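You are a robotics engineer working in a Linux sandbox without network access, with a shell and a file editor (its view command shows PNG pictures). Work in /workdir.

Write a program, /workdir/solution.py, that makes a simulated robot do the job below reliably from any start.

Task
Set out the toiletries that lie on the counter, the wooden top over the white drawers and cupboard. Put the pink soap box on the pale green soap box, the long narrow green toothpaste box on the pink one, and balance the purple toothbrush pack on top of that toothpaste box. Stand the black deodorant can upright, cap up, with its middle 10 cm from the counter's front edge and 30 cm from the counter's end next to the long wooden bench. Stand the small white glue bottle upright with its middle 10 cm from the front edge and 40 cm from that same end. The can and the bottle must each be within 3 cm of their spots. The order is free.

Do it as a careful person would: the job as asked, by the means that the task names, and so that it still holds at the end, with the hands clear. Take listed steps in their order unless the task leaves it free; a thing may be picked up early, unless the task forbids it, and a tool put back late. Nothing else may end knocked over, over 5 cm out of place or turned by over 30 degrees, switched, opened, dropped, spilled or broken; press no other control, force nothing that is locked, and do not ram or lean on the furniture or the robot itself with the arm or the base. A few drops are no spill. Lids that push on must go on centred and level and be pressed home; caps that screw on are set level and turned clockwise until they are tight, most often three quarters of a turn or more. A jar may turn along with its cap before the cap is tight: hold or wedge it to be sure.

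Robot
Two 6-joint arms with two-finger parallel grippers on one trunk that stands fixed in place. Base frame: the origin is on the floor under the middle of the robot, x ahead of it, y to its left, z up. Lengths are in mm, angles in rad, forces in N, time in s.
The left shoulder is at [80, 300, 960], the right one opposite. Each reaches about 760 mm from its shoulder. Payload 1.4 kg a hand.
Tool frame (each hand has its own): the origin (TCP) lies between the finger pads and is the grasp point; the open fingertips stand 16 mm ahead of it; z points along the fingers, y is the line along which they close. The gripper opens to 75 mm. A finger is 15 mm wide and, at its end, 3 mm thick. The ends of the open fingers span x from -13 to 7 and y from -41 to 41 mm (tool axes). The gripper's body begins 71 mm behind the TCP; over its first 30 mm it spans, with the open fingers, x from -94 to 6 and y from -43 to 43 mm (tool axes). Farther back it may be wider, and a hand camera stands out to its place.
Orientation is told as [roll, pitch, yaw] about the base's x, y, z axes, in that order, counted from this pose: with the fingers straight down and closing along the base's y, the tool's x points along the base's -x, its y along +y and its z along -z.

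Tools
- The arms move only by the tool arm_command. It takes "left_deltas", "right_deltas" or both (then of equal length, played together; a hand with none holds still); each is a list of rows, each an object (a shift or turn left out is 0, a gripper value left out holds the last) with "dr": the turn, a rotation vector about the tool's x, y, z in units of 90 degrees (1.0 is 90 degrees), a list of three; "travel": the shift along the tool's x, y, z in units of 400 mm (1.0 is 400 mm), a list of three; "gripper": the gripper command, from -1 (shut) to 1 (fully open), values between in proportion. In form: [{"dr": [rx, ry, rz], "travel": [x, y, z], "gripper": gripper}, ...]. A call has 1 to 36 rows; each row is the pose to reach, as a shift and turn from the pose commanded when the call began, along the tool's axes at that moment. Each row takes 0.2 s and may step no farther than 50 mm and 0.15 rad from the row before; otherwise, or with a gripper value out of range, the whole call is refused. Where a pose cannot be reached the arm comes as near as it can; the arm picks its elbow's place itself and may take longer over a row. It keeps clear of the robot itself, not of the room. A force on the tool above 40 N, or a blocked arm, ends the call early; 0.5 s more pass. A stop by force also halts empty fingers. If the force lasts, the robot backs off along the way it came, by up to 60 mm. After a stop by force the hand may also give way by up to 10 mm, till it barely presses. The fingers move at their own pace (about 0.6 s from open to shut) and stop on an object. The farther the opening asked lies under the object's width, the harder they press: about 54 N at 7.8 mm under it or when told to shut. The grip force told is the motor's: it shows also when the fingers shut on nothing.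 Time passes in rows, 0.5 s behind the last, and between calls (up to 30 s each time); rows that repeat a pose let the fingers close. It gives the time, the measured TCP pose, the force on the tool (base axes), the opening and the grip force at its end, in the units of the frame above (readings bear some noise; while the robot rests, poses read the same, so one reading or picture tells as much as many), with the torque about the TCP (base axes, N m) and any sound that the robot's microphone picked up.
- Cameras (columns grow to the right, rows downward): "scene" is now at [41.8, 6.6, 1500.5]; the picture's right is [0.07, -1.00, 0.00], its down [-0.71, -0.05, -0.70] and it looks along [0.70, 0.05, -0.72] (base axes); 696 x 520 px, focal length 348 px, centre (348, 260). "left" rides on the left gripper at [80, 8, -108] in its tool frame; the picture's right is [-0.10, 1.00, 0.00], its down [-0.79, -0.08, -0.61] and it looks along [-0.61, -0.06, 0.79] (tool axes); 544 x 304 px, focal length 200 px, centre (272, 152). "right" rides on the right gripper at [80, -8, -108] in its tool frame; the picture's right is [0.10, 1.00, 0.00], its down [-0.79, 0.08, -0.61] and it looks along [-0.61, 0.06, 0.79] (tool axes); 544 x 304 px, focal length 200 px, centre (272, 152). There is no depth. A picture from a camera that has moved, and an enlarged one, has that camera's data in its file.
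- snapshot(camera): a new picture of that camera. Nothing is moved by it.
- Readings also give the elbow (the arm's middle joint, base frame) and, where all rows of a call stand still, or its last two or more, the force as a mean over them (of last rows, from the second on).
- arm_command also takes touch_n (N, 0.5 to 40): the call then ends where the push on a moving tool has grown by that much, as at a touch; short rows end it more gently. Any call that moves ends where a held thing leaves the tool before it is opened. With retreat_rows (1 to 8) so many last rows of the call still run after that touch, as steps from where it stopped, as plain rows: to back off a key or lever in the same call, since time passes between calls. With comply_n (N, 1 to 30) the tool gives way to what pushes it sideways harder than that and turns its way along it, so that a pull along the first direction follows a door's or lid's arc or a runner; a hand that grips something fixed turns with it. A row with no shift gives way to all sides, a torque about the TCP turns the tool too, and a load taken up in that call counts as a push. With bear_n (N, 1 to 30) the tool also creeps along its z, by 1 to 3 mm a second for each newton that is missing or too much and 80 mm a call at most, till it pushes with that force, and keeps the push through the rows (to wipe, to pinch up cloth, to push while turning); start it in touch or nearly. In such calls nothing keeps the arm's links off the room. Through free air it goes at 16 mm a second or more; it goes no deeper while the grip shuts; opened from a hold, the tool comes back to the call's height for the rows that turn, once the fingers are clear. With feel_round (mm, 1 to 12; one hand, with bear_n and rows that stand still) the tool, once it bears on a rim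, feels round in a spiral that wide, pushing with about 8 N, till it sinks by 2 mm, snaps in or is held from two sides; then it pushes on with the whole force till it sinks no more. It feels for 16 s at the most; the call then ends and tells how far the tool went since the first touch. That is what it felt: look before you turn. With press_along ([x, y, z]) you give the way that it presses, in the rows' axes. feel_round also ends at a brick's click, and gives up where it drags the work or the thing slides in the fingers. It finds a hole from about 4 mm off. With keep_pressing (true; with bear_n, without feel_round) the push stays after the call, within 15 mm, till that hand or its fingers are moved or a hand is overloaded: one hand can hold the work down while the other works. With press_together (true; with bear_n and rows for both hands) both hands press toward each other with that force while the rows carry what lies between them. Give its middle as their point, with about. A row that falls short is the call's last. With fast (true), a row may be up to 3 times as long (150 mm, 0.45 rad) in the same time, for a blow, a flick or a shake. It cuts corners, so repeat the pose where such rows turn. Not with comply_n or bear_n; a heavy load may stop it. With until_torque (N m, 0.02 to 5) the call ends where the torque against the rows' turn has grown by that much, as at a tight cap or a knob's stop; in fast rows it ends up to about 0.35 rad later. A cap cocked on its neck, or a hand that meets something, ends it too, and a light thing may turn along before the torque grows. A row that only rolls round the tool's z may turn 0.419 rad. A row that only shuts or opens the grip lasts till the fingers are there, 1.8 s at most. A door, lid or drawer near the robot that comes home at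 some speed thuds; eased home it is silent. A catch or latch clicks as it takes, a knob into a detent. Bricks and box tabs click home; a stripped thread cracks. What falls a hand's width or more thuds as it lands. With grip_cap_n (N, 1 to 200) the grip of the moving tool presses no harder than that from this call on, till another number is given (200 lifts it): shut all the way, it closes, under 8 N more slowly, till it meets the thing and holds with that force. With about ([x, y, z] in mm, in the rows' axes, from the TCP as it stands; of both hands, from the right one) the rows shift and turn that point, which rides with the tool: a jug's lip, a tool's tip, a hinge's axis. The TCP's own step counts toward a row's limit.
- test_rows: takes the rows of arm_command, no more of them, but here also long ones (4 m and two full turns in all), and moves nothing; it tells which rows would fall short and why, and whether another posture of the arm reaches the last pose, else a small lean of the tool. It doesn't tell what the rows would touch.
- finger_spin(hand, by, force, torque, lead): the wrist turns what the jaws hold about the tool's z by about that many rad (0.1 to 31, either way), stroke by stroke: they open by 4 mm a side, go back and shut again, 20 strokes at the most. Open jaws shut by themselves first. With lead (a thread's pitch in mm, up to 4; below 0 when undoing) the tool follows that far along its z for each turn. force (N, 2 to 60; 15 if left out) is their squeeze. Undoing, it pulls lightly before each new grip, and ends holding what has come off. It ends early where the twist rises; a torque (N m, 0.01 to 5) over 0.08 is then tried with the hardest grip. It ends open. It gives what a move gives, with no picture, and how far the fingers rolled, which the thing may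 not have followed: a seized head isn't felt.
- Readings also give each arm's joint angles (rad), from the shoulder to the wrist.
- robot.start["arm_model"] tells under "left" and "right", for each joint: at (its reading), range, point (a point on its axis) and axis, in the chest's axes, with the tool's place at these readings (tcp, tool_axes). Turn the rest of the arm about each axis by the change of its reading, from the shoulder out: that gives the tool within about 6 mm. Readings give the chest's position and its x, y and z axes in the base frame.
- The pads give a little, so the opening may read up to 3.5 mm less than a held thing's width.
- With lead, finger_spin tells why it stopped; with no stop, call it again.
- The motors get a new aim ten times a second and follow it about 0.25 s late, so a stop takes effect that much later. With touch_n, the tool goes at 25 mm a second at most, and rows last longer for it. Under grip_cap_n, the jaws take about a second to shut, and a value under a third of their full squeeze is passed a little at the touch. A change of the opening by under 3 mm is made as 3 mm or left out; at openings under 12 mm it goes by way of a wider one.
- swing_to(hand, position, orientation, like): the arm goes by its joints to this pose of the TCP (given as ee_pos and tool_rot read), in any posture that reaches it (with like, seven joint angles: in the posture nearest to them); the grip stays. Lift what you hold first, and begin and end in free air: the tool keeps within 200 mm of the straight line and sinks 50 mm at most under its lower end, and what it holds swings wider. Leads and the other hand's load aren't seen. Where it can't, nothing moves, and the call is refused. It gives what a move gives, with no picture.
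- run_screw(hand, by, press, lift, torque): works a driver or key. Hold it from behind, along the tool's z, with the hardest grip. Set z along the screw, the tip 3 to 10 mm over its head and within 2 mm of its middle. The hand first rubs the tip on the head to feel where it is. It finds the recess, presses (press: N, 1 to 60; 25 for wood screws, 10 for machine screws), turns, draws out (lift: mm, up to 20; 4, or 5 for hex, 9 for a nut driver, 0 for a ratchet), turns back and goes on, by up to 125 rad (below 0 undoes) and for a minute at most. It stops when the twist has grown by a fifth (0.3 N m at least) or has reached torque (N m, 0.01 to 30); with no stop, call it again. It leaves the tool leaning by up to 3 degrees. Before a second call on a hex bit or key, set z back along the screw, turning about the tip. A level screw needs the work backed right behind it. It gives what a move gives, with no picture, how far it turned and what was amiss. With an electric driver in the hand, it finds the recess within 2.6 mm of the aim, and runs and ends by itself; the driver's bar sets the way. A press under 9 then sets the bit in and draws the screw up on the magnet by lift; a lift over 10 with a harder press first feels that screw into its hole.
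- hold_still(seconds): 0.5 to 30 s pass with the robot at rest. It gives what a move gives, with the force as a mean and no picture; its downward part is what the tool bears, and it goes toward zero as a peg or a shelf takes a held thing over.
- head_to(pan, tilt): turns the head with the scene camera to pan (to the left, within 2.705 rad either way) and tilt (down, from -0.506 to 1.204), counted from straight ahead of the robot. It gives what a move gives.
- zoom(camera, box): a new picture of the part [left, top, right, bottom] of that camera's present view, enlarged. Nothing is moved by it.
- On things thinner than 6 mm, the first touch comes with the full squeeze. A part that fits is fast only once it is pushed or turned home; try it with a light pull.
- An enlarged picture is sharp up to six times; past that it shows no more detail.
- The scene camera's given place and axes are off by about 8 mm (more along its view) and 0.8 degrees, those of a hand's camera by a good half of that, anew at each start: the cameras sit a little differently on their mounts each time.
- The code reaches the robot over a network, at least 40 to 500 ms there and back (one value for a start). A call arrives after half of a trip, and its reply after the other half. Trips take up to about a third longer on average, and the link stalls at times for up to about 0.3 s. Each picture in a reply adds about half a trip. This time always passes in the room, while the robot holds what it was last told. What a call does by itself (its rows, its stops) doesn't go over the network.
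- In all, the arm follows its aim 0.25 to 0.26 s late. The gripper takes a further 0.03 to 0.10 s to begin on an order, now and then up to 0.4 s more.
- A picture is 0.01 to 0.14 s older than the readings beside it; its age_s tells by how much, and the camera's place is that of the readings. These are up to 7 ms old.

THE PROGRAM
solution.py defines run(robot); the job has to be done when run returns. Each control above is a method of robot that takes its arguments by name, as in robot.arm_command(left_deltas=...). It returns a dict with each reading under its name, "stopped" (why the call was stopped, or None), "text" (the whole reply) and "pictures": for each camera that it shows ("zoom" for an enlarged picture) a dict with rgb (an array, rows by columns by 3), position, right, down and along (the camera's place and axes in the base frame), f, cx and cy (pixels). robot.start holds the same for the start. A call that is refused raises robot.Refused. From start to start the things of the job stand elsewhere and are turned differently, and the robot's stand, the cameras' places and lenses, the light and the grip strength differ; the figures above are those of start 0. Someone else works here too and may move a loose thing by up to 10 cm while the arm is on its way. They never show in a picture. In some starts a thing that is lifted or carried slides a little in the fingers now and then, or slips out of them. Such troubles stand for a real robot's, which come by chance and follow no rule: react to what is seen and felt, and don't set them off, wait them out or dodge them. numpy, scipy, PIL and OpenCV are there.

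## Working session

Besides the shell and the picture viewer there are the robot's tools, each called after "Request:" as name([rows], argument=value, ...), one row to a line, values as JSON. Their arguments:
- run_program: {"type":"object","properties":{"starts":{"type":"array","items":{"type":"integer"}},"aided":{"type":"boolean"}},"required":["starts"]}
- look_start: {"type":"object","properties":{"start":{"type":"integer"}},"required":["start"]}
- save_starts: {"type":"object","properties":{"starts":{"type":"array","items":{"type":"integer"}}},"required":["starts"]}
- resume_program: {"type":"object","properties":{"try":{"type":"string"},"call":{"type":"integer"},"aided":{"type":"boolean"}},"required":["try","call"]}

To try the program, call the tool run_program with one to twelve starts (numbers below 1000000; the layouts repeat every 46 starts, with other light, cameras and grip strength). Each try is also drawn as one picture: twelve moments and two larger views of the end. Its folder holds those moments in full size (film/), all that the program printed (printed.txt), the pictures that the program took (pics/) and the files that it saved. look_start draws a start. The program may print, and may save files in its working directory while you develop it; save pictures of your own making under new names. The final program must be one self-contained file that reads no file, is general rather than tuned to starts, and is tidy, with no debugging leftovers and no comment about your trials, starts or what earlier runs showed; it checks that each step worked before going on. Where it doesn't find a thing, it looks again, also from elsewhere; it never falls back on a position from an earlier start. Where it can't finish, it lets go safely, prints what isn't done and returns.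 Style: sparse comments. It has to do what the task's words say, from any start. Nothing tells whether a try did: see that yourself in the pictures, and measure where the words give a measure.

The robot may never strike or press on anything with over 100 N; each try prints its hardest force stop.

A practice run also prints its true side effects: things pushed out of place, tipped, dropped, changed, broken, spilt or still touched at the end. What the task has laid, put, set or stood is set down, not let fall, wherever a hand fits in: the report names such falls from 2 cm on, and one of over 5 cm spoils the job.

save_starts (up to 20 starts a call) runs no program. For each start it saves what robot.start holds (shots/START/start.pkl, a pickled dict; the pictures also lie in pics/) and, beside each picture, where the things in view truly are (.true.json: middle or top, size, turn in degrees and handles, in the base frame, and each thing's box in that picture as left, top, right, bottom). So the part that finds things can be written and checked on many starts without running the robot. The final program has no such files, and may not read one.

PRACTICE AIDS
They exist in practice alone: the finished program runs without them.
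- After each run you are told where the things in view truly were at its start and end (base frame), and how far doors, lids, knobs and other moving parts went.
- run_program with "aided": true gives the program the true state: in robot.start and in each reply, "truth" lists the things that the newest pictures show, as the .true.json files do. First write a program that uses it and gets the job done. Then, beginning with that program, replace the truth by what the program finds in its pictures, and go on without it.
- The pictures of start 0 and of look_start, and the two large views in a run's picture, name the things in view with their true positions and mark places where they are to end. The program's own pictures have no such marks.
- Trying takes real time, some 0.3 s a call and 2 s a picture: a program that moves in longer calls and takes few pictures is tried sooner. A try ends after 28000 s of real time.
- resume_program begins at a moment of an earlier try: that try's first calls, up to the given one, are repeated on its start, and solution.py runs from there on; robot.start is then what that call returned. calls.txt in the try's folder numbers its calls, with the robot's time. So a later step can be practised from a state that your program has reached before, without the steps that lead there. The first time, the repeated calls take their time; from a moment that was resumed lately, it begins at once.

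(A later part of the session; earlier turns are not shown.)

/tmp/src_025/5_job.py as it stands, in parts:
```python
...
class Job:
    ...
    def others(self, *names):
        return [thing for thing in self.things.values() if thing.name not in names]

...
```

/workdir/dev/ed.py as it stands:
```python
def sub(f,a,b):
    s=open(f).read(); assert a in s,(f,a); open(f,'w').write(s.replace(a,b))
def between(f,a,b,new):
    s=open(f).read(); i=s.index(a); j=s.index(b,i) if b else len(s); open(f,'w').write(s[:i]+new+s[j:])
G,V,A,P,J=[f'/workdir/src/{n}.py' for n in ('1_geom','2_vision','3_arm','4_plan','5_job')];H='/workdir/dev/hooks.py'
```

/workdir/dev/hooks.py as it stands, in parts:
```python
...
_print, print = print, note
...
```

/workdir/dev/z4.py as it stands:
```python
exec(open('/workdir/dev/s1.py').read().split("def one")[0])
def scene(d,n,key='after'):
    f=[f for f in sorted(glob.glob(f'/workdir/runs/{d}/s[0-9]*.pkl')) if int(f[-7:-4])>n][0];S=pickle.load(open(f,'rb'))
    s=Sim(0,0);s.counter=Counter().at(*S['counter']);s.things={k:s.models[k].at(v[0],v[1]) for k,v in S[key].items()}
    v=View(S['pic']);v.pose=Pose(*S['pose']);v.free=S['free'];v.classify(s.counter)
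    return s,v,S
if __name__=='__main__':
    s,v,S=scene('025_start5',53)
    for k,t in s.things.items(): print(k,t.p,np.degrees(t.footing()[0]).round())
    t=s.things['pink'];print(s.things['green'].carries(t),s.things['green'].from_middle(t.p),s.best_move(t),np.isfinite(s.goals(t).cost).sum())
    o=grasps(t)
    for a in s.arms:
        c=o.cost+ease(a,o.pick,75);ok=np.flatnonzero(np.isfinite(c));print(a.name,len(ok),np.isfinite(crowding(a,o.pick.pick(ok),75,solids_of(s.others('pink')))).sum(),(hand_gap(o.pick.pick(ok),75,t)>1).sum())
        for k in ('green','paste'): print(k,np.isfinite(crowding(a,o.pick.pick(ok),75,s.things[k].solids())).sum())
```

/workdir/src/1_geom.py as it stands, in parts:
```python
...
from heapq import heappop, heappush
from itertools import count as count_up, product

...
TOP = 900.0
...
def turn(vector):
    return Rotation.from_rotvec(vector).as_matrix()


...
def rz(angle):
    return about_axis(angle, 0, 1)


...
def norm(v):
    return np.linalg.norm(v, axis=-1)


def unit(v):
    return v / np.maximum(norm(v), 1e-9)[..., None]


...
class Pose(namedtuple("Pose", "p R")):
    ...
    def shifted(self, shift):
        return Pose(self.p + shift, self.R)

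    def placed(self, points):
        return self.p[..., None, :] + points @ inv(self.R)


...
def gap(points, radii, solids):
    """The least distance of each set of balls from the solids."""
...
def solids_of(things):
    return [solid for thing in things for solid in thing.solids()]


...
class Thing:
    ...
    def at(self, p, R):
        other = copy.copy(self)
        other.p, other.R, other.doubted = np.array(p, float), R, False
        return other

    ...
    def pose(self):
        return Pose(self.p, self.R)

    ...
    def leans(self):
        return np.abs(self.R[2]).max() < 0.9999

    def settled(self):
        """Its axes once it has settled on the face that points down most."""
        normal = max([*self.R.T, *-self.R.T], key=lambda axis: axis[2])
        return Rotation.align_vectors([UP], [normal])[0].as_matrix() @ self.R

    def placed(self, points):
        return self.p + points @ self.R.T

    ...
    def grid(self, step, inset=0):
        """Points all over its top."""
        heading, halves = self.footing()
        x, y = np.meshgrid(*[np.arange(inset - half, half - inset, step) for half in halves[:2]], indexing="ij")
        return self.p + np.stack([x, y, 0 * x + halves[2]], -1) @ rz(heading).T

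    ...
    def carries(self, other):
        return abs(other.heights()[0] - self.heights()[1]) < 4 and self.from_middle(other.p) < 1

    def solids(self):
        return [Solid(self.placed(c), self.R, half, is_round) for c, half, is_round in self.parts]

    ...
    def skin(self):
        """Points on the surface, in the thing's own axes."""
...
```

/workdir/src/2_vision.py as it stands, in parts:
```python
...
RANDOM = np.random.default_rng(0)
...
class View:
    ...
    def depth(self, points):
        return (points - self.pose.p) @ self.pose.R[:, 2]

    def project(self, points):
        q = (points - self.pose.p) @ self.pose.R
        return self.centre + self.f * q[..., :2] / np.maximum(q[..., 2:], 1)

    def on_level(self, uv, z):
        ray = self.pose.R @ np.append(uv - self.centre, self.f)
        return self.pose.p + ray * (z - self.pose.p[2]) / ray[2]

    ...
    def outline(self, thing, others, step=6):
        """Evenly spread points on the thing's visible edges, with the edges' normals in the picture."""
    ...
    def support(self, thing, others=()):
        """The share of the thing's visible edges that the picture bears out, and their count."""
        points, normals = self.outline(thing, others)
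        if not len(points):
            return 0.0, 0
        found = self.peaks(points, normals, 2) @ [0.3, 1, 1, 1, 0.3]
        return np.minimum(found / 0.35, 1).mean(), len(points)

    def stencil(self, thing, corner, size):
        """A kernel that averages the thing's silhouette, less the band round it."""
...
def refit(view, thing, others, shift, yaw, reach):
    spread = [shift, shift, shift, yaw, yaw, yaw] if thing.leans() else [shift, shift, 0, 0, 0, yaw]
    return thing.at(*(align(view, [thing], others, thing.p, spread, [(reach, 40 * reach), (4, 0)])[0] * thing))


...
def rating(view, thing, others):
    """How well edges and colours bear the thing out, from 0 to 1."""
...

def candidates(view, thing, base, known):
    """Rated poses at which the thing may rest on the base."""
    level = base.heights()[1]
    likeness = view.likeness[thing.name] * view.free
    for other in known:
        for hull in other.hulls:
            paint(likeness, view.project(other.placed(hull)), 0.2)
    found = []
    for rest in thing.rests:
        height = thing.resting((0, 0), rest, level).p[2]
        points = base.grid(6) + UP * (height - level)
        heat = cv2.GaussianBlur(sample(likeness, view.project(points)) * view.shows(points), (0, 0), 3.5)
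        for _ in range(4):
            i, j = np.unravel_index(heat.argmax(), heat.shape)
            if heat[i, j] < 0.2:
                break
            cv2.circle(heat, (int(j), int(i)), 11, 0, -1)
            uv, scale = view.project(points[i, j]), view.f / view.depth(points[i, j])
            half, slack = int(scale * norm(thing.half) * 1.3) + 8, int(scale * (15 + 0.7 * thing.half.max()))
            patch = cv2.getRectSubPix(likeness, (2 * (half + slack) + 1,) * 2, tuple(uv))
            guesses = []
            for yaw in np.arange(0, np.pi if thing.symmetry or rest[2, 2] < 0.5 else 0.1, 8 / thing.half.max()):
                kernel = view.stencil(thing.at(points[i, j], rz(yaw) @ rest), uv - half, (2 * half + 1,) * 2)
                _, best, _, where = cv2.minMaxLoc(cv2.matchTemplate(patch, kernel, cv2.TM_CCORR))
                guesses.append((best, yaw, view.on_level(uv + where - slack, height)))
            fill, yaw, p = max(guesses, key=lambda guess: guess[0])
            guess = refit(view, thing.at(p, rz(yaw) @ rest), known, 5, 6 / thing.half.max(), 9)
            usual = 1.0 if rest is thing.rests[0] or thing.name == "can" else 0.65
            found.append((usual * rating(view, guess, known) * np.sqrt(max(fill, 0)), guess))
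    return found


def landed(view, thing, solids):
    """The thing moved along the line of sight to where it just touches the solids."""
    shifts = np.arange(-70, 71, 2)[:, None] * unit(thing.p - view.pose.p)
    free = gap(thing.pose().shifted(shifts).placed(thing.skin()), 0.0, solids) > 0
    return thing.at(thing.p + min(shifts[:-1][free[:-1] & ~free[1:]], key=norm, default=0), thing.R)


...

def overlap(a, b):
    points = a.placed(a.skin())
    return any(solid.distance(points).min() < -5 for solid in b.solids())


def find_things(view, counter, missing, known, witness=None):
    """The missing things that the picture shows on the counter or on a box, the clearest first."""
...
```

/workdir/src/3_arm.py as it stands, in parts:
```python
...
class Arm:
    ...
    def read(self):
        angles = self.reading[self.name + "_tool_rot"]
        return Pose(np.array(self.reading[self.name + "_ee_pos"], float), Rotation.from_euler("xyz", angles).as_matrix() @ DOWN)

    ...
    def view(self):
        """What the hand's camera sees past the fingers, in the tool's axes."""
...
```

View /tmp/m.jpg

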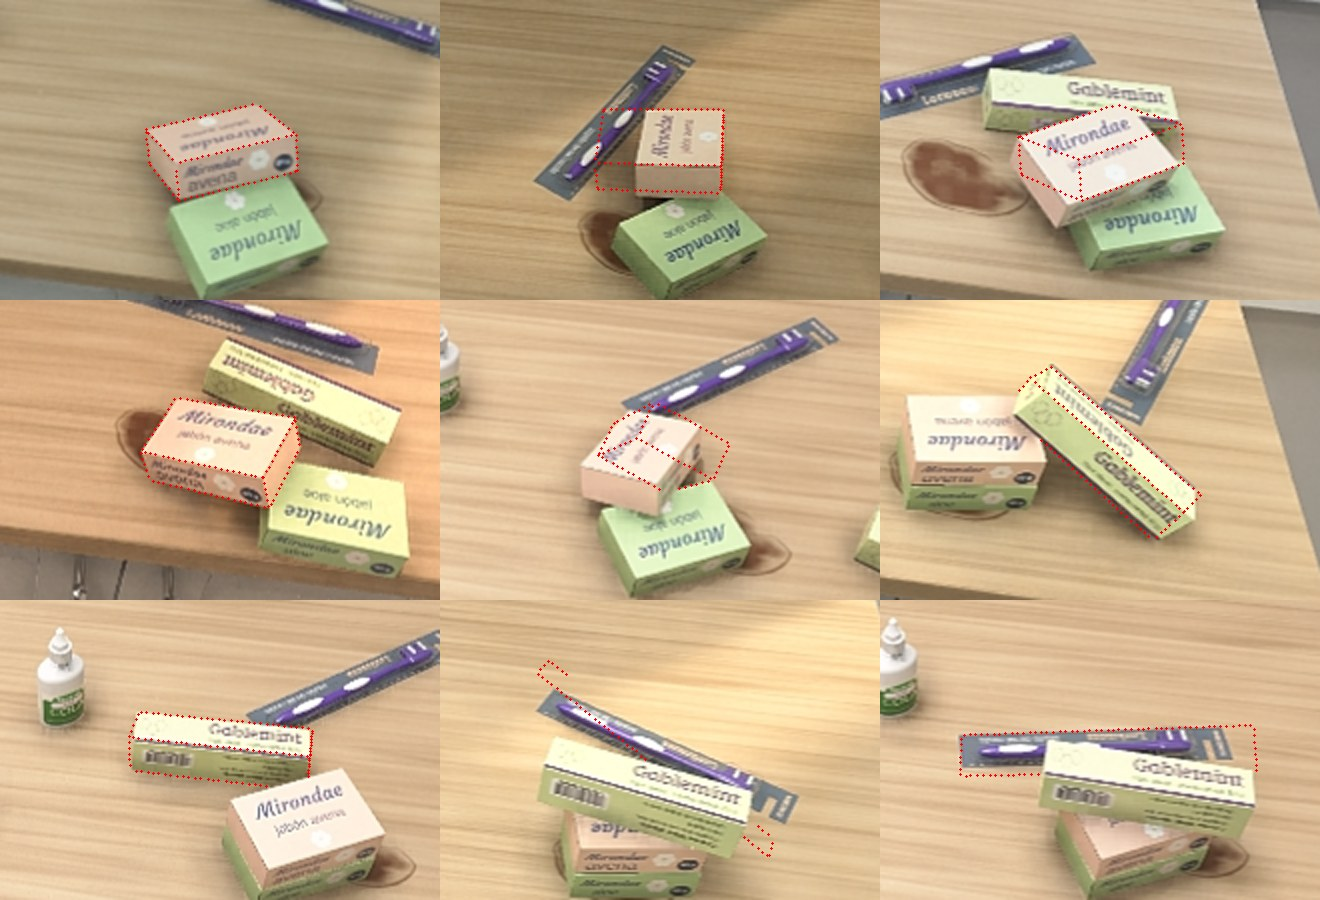

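```bash
cd /workdir && export OMP_NUM_THREADS=1 OPENBLAS_NUM_THREADS=1; python - <<'E'
exec(open('/workdir/dev/ed.py').read())
between(V,'''            uv, scale = view.project(points[i, j])''','''            usual = 1.0''','''            yaws = np.arange(0, np.pi if thing.symmetry or rest[2, 2] < 0.5 else 0.1, 8 / thing.half.max())
            guesses = [thing.at(points[i, j], rz(yaw) @ rest) for yaw in yaws]
            fill, guess = matches(view, likeness, guesses, 15 + 0.7 * thing.half.max())[0]
            guess = refit(view, guess, known, 5, 6 / thing.half.max(), 9)
''')
sub(V,'''def candidates(view''','''def matches(view, likeness, guesses, slack):
    """Each guess moved by up to the slack to where its silhouette is filled best, with that fill; the best first."""
    found = []
    for guess in guesses:
        uv, scale = view.project(guess.p), view.f / view.depth(guess.p)
        half, room = int(scale * norm(guess.half) * 1.3) + 8, int(scale * slack)
        patch = cv2.getRectSubPix(likeness, (2 * (half + room) + 1,) * 2, tuple(uv))
        kernel = view.stencil(guess, uv - half, (2 * half + 1,) * 2)
        _, fill, _, where = cv2.minMaxLoc(cv2.matchTemplate(patch, kernel, cv2.TM_CCORR))
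        found.append((fill, guess.at(view.on_level(uv + where - room, guess.p[2]), guess.R)))
    return sorted(found, key=lambda pair: -pair[0])


def candidates(view''')
between(V,'def landed','def overlap','''def landed(view, thing, supports):
    """The thing moved along the line of sight to where it just touches the supports."""
    shifts = np.arange(-80, 81, 1.5)[:, None] * unit(thing.p - view.pose.p)
    free = gap(thing.pose().shifted(shifts).placed(thing.skin()), 0.0, solids_of(supports)) > -0.5
    return thing.at(thing.p + min(shifts[:-1][free[:-1] & ~free[1:]], key=norm, default=0), thing.R)


def tumbled(view, thing, counter, known):
    """Poses near its last one at which the thing may have come to lie on others or to lean on them."""
    supports, guesses, found = [counter, *known], [], []
    for tilt, rest in zip(RANDOM.uniform(-0.2, 0.7, 600).clip(0), cycle([np.eye(3), *thing.rests[:2]])):
        R = turn(tilt * rz(RANDOM.uniform(0, 2 * np.pi))[:, 0]) @ rz(RANDOM.normal(0, 0.6)) @ thing.settled() @ rest
        guesses.append(thing.at([*thing.p[:2], TOP + 35], R))
    for _, guess in matches(view, view.likeness[thing.name] * view.free, guesses, 90)[:60]:
        for shift, swing, reach in ((6, 0.12, 12), (3, 0.06, 7)):
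            guess = refit(view, landed(view, guess, supports), known, shift, swing, reach)
        guess = landed(view, guess, supports)
        touched = sum(gap(guess.placed(guess.skin()), 0.0, support.solids()) < 6 for support in supports)
        if (touched > 1 and np.abs(guess.R[2]).max() < 0.99) if guess.leans() else any(box.carries(guess) for box in known):
            found.append(guess)
    return found


''')
sub(G,'from itertools import count as count_up, product','from itertools import count as count_up, cycle, product')
E
cat > dev/z5.py <<'E'
exec(open('/workdir/dev/z4.py').read().split("if __name__")[0])
ims=[]
for d,n,k in (('0',33,'pink'),('3',53,'pink'),('5',53,'pink'),('8',49,'pink'),('6',37,'pink'),('1',147,'paste'),('6',102,'paste'),('1',226,'pack'),('6',214,'pack')):
    s,v,S=scene('025_start'+d,n,'before');others=s.others(k);t0=time.time();t=s.things[k]
    f=find_things(v,s.counter,[t],others).get(k)
    print(d,k,'last',t.p.round(),'flat',f and (round(rating(v,f,others),2),f.p.round()))
    L=sorted([(rating(v,g,others),g) for g in tumbled(v,t,s.counter,others)],key=lambda c:-c[0])
    print('   lean',[(round(a,2),g.p.round(),int(np.degrees(np.arccos(min(1,np.abs(g.R[2]).max()))))) for a,g in L[:4]],len(L),'%.1f'%(time.time()-t0))
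    g=L[0][1] if L else f;u=v.project(g.p);im=cv2.resize(cv2.getRectSubPix(np.ascontiguousarray(S['pic']['rgb']),(220,150),tuple(u)),None,fx=2,fy=2,interpolation=cv2.INTER_CUBIC)
    for w in (v.project(v.outline(g,others,3)[0])-u)*2+[219.5,149.5]: cv2.circle(im,tuple(w.round().astype(int).tolist()),1,(255,0,0) if L else (0,0,255),-1)
    ims.append(im)
grid(ims,3,'/tmp/m.jpg')
E
python dev/z5.py 2>&1 | sed 's/np.float64//g;s/array//g'
```

```text
0 pink last [401. -64. 916.] flat ((0.44), ([431., -72., 916.]))
   lean [((0.84), ([422., -68., 930.]), 31), ((0.82), ([422., -68., 930.]), 31), ((0.82), ([421., -68., 931.]), 31), ((0.81), ([420., -68., 932.]), 31)] 21 4.5
3 pink last [ 606. -178.  916.] flat None
   lean [((0.63), ([ 617., -154.,  947.]), 43), ((0.61), ([ 616., -156.,  942.]), 34), ((0.59), ([ 618., -151.,  947.]), 42), ((0.58), ([ 613., -160.,  945.]), 36)] 28 4.9
5 pink last [ 480. -189.  916.] flat None
   lean [((0.66), ([ 485., -194.,  950.]), 35), ((0.62), ([ 482., -186.,  942.]), 33), ((0.61), ([ 482., -186.,  942.]), 34), ((0.58), ([ 483., -182.,  944.]), 21)] 11 4.5
8 pink last [ 466. -133.  916.] flat None
   lean [((0.51), ([ 464., -114.,  932.]), 21), ((0.43), ([ 457., -114.,  950.]), 24), ((0.4), ([ 464., -105.,  935.]), 19), ((0.38), ([ 467., -102.,  939.]), 24)] 9 4.3
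6 pink last [474. -83. 916.] flat None
   lean [((0.62), ([497., -81., 941.]), 31), ((0.54), ([508., -85., 937.]), 24), ((0.54), ([515., -88., 931.]), 18), ((0.53), ([476., -70., 956.]), 40)] 21 3.8
1 paste last [ 489. -185.  917.] flat ((0.49), ([ 517., -218.,  917.]))
   lean [((0.91), ([ 490., -203.,  954.]), 31), ((0.9), ([ 491., -203.,  953.]), 32), ((0.9), ([ 491., -204.,  953.]), 32), ((0.88), ([ 490., -203.,  953.]), 32)] 20 4.3
6 paste last [479. -38. 917.] flat ((0.88), ([518., -38., 917.]))
   lean [((0.73), ([503., -38., 934.]), 22), ((0.71), ([489., -34., 951.]), 28), ((0.69), ([488., -33., 951.]), 29), ((0.67), ([487., -33., 953.]), 30)] 7 3.3
1 pack last [ 516. -100.  908.] flat ((0.8), ([ 622., -142.,  908.]))
   lean [((0.73), ([ 585., -119.,  951.]), 22), ((0.7), ([579., -90., 966.]), 30), ((0.55), ([ 559., -116.,  975.]), 35)] 3 5.2
6 pack last [452. -79. 908.] flat ((0.87), ([527., -77., 908.]))
   lean [((0.85), ([499., -52., 933.]), 35), ((0.75), ([499., -57., 937.]), 39), ((0.74), ([500., -55., 936.]), 38), ((0.63), ([496., -60., 937.]), 28)] 9 4.5
```

View /tmp/m.jpg

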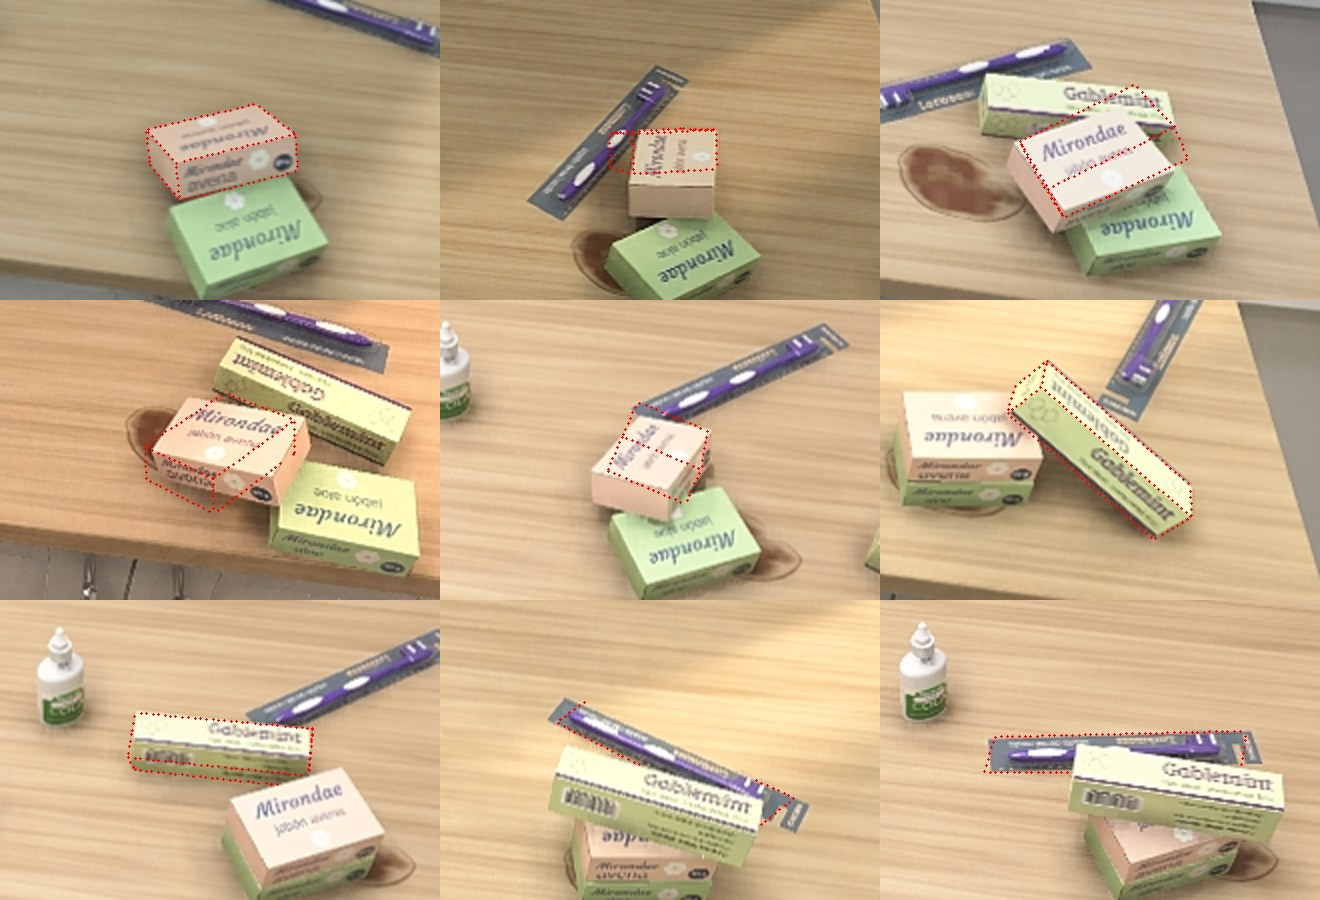

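```bash
cd /workdir && export OMP_NUM_THREADS=1 OPENBLAS_NUM_THREADS=1; cat > dev/z6.py <<'E'
exec(open('/workdir/dev/z4.py').read().split("if __name__")[0])
ims=[]
for d,n,k in (('0',33,'pink'),('3',53,'pink'),('5',53,'pink'),('8',49,'pink'),('6',37,'pink'),('1',147,'paste')):
    s,v,S=scene('025_start'+d,n,'before');t=s.things[k];u=v.project(t.p)
    im=cv2.resize(cv2.getRectSubPix(np.ascontiguousarray(S['pic']['rgb']),(160,130),tuple(u)),None,fx=2,fy=2,interpolation=cv2.INTER_CUBIC)
    for w in (v.project(v.outline(t,[],3)[0])-u)*2+[159.5,129.5]: cv2.circle(im,tuple(w.round().astype(int).tolist()),1,(255,0,0),-1)
    l=cv2.resize(cv2.getRectSubPix(v.likeness[k],(160,130),tuple(u)),None,fx=2,fy=2)
    ims+=[im,np.uint8(255*l)[...,None].repeat(3,2)]
grid(ims,4,'/tmp/m.jpg')
E
python dev/z6.py
```

```text
(no output)
```

View /tmp/m.jpg

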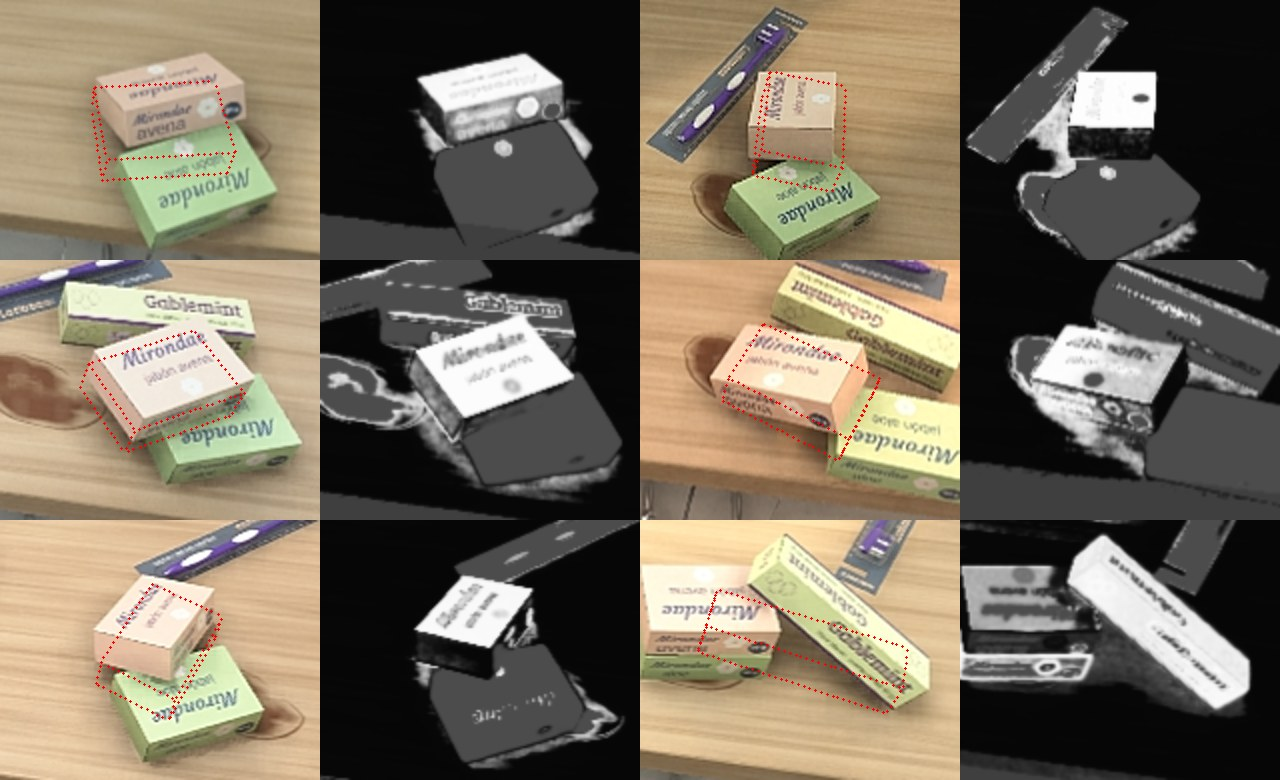

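```bash
cd /workdir && export OMP_NUM_THREADS=1 OPENBLAS_NUM_THREADS=1; python - <<'E'
exec(open('/workdir/dev/ed.py').read())
between(V,'''    supports, guesses, found = [counter, *known], [], []''','''        guess = landed(view, guess, supports)
        touched''','''    supports, guesses, found = [counter, *known], [], []
    for tilt, rest in zip(RANDOM.uniform(-0.1, 0.65, 160).clip(0), cycle([np.eye(3), np.eye(3), *thing.rests[:2]])):
        R = turn(tilt * rz(RANDOM.uniform(0, 2 * np.pi))[:, 0]) @ rz(RANDOM.laplace(0, 0.2)) @ thing.settled() @ rest
        guesses.append(thing.at([*thing.p[:2], TOP + 35], R))
    for _, guess in matches(view, view.likeness[thing.name] * view.free, guesses, 60):
        for shift, swing, reach in ((7, 0.12, 14), (3, 0.06, 7)):
            guess = refit(view, landed(view, guess, supports), known, shift, swing, reach)
''')
sub(V,'np.arange(-80, 81, 1.5)','np.arange(-60, 61, 2)')
E
python dev/z5.py 2>&1 | sed 's/np.float64//g;s/array//g'
```

```text
0 pink last [401. -64. 916.] flat ((0.44), ([431., -72., 916.]))
   lean [((0.84), ([422., -68., 929.]), 31), ((0.83), ([421., -68., 931.]), 30), ((0.82), ([422., -68., 930.]), 31), ((0.73), ([418., -67., 935.]), 32)] 22 5.4
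3 pink last [ 606. -178.  916.] flat None
   lean [((0.57), ([ 614., -160.,  943.]), 36), ((0.53), ([ 643., -172.,  931.]), 15), ((0.5), ([ 632., -163.,  939.]), 22), ((0.47), ([ 648., -174.,  928.]), 13)] 45 5.8
5 pink last [ 480. -189.  916.] flat None
   lean [((0.88), ([ 469., -185.,  947.]), 0), ((0.87), ([ 469., -185.,  947.]), 0), ((0.87), ([ 470., -185.,  947.]), 0), ((0.87), ([ 470., -185.,  947.]), 0)] 28 5.7
8 pink last [ 466. -133.  916.] flat ((0.44), ([ 465., -113.,  932.]))
   lean [((0.78), ([ 463., -121.,  939.]), 26), ((0.62), ([ 443., -103.,  949.]), 29), ((0.59), ([ 473., -110.,  942.]), 36), ((0.57), ([ 473., -110.,  942.]), 36)] 41 5.3
6 pink last [474. -83. 916.] flat None
   lean [((0.62), ([497., -82., 941.]), 31), ((0.59), ([508., -87., 936.]), 23), ((0.53), ([517., -98., 940.]), 17), ((0.52), ([519., -89., 930.]), 16)] 63 4.8
1 paste last [ 489. -185.  917.] flat ((0.52), ([ 517., -219.,  917.]))
   lean [((0.91), ([ 490., -203.,  954.]), 31), ((0.91), ([ 490., -203.,  954.]), 31), ((0.91), ([ 490., -203.,  954.]), 32), ((0.89), ([ 490., -203.,  954.]), 32)] 88 5.1
6 paste last [479. -38. 917.] flat ((0.88), ([517., -38., 917.]))
   lean [((0.77), ([505., -38., 930.]), 21), ((0.73), ([489., -34., 950.]), 28), ((0.7), ([501., -37., 936.]), 24), ((0.68), ([502., -38., 935.]), 27)] 51 4.2
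1 pack last [ 516. -100.  908.] flat ((0.8), ([ 622., -142.,  908.]))
   lean [((0.65), ([ 559., -127.,  934.]), 30), ((0.64), ([ 567., -127.,  932.]), 30), ((0.61), ([ 598., -111.,  925.]), 14), ((0.57), ([ 550., -123.,  931.]), 32)] 35 5.6
6 pack last [452. -79. 908.] flat ((0.87), ([527., -77., 908.]))
   lean [((0.85), ([491., -74., 956.]), 28), ((0.81), ([ 502., -113.,  937.]), 24), ((0.79), ([500., -51., 935.]), 34), ((0.77), ([501., -67., 935.]), 28)] 77 4.8
```

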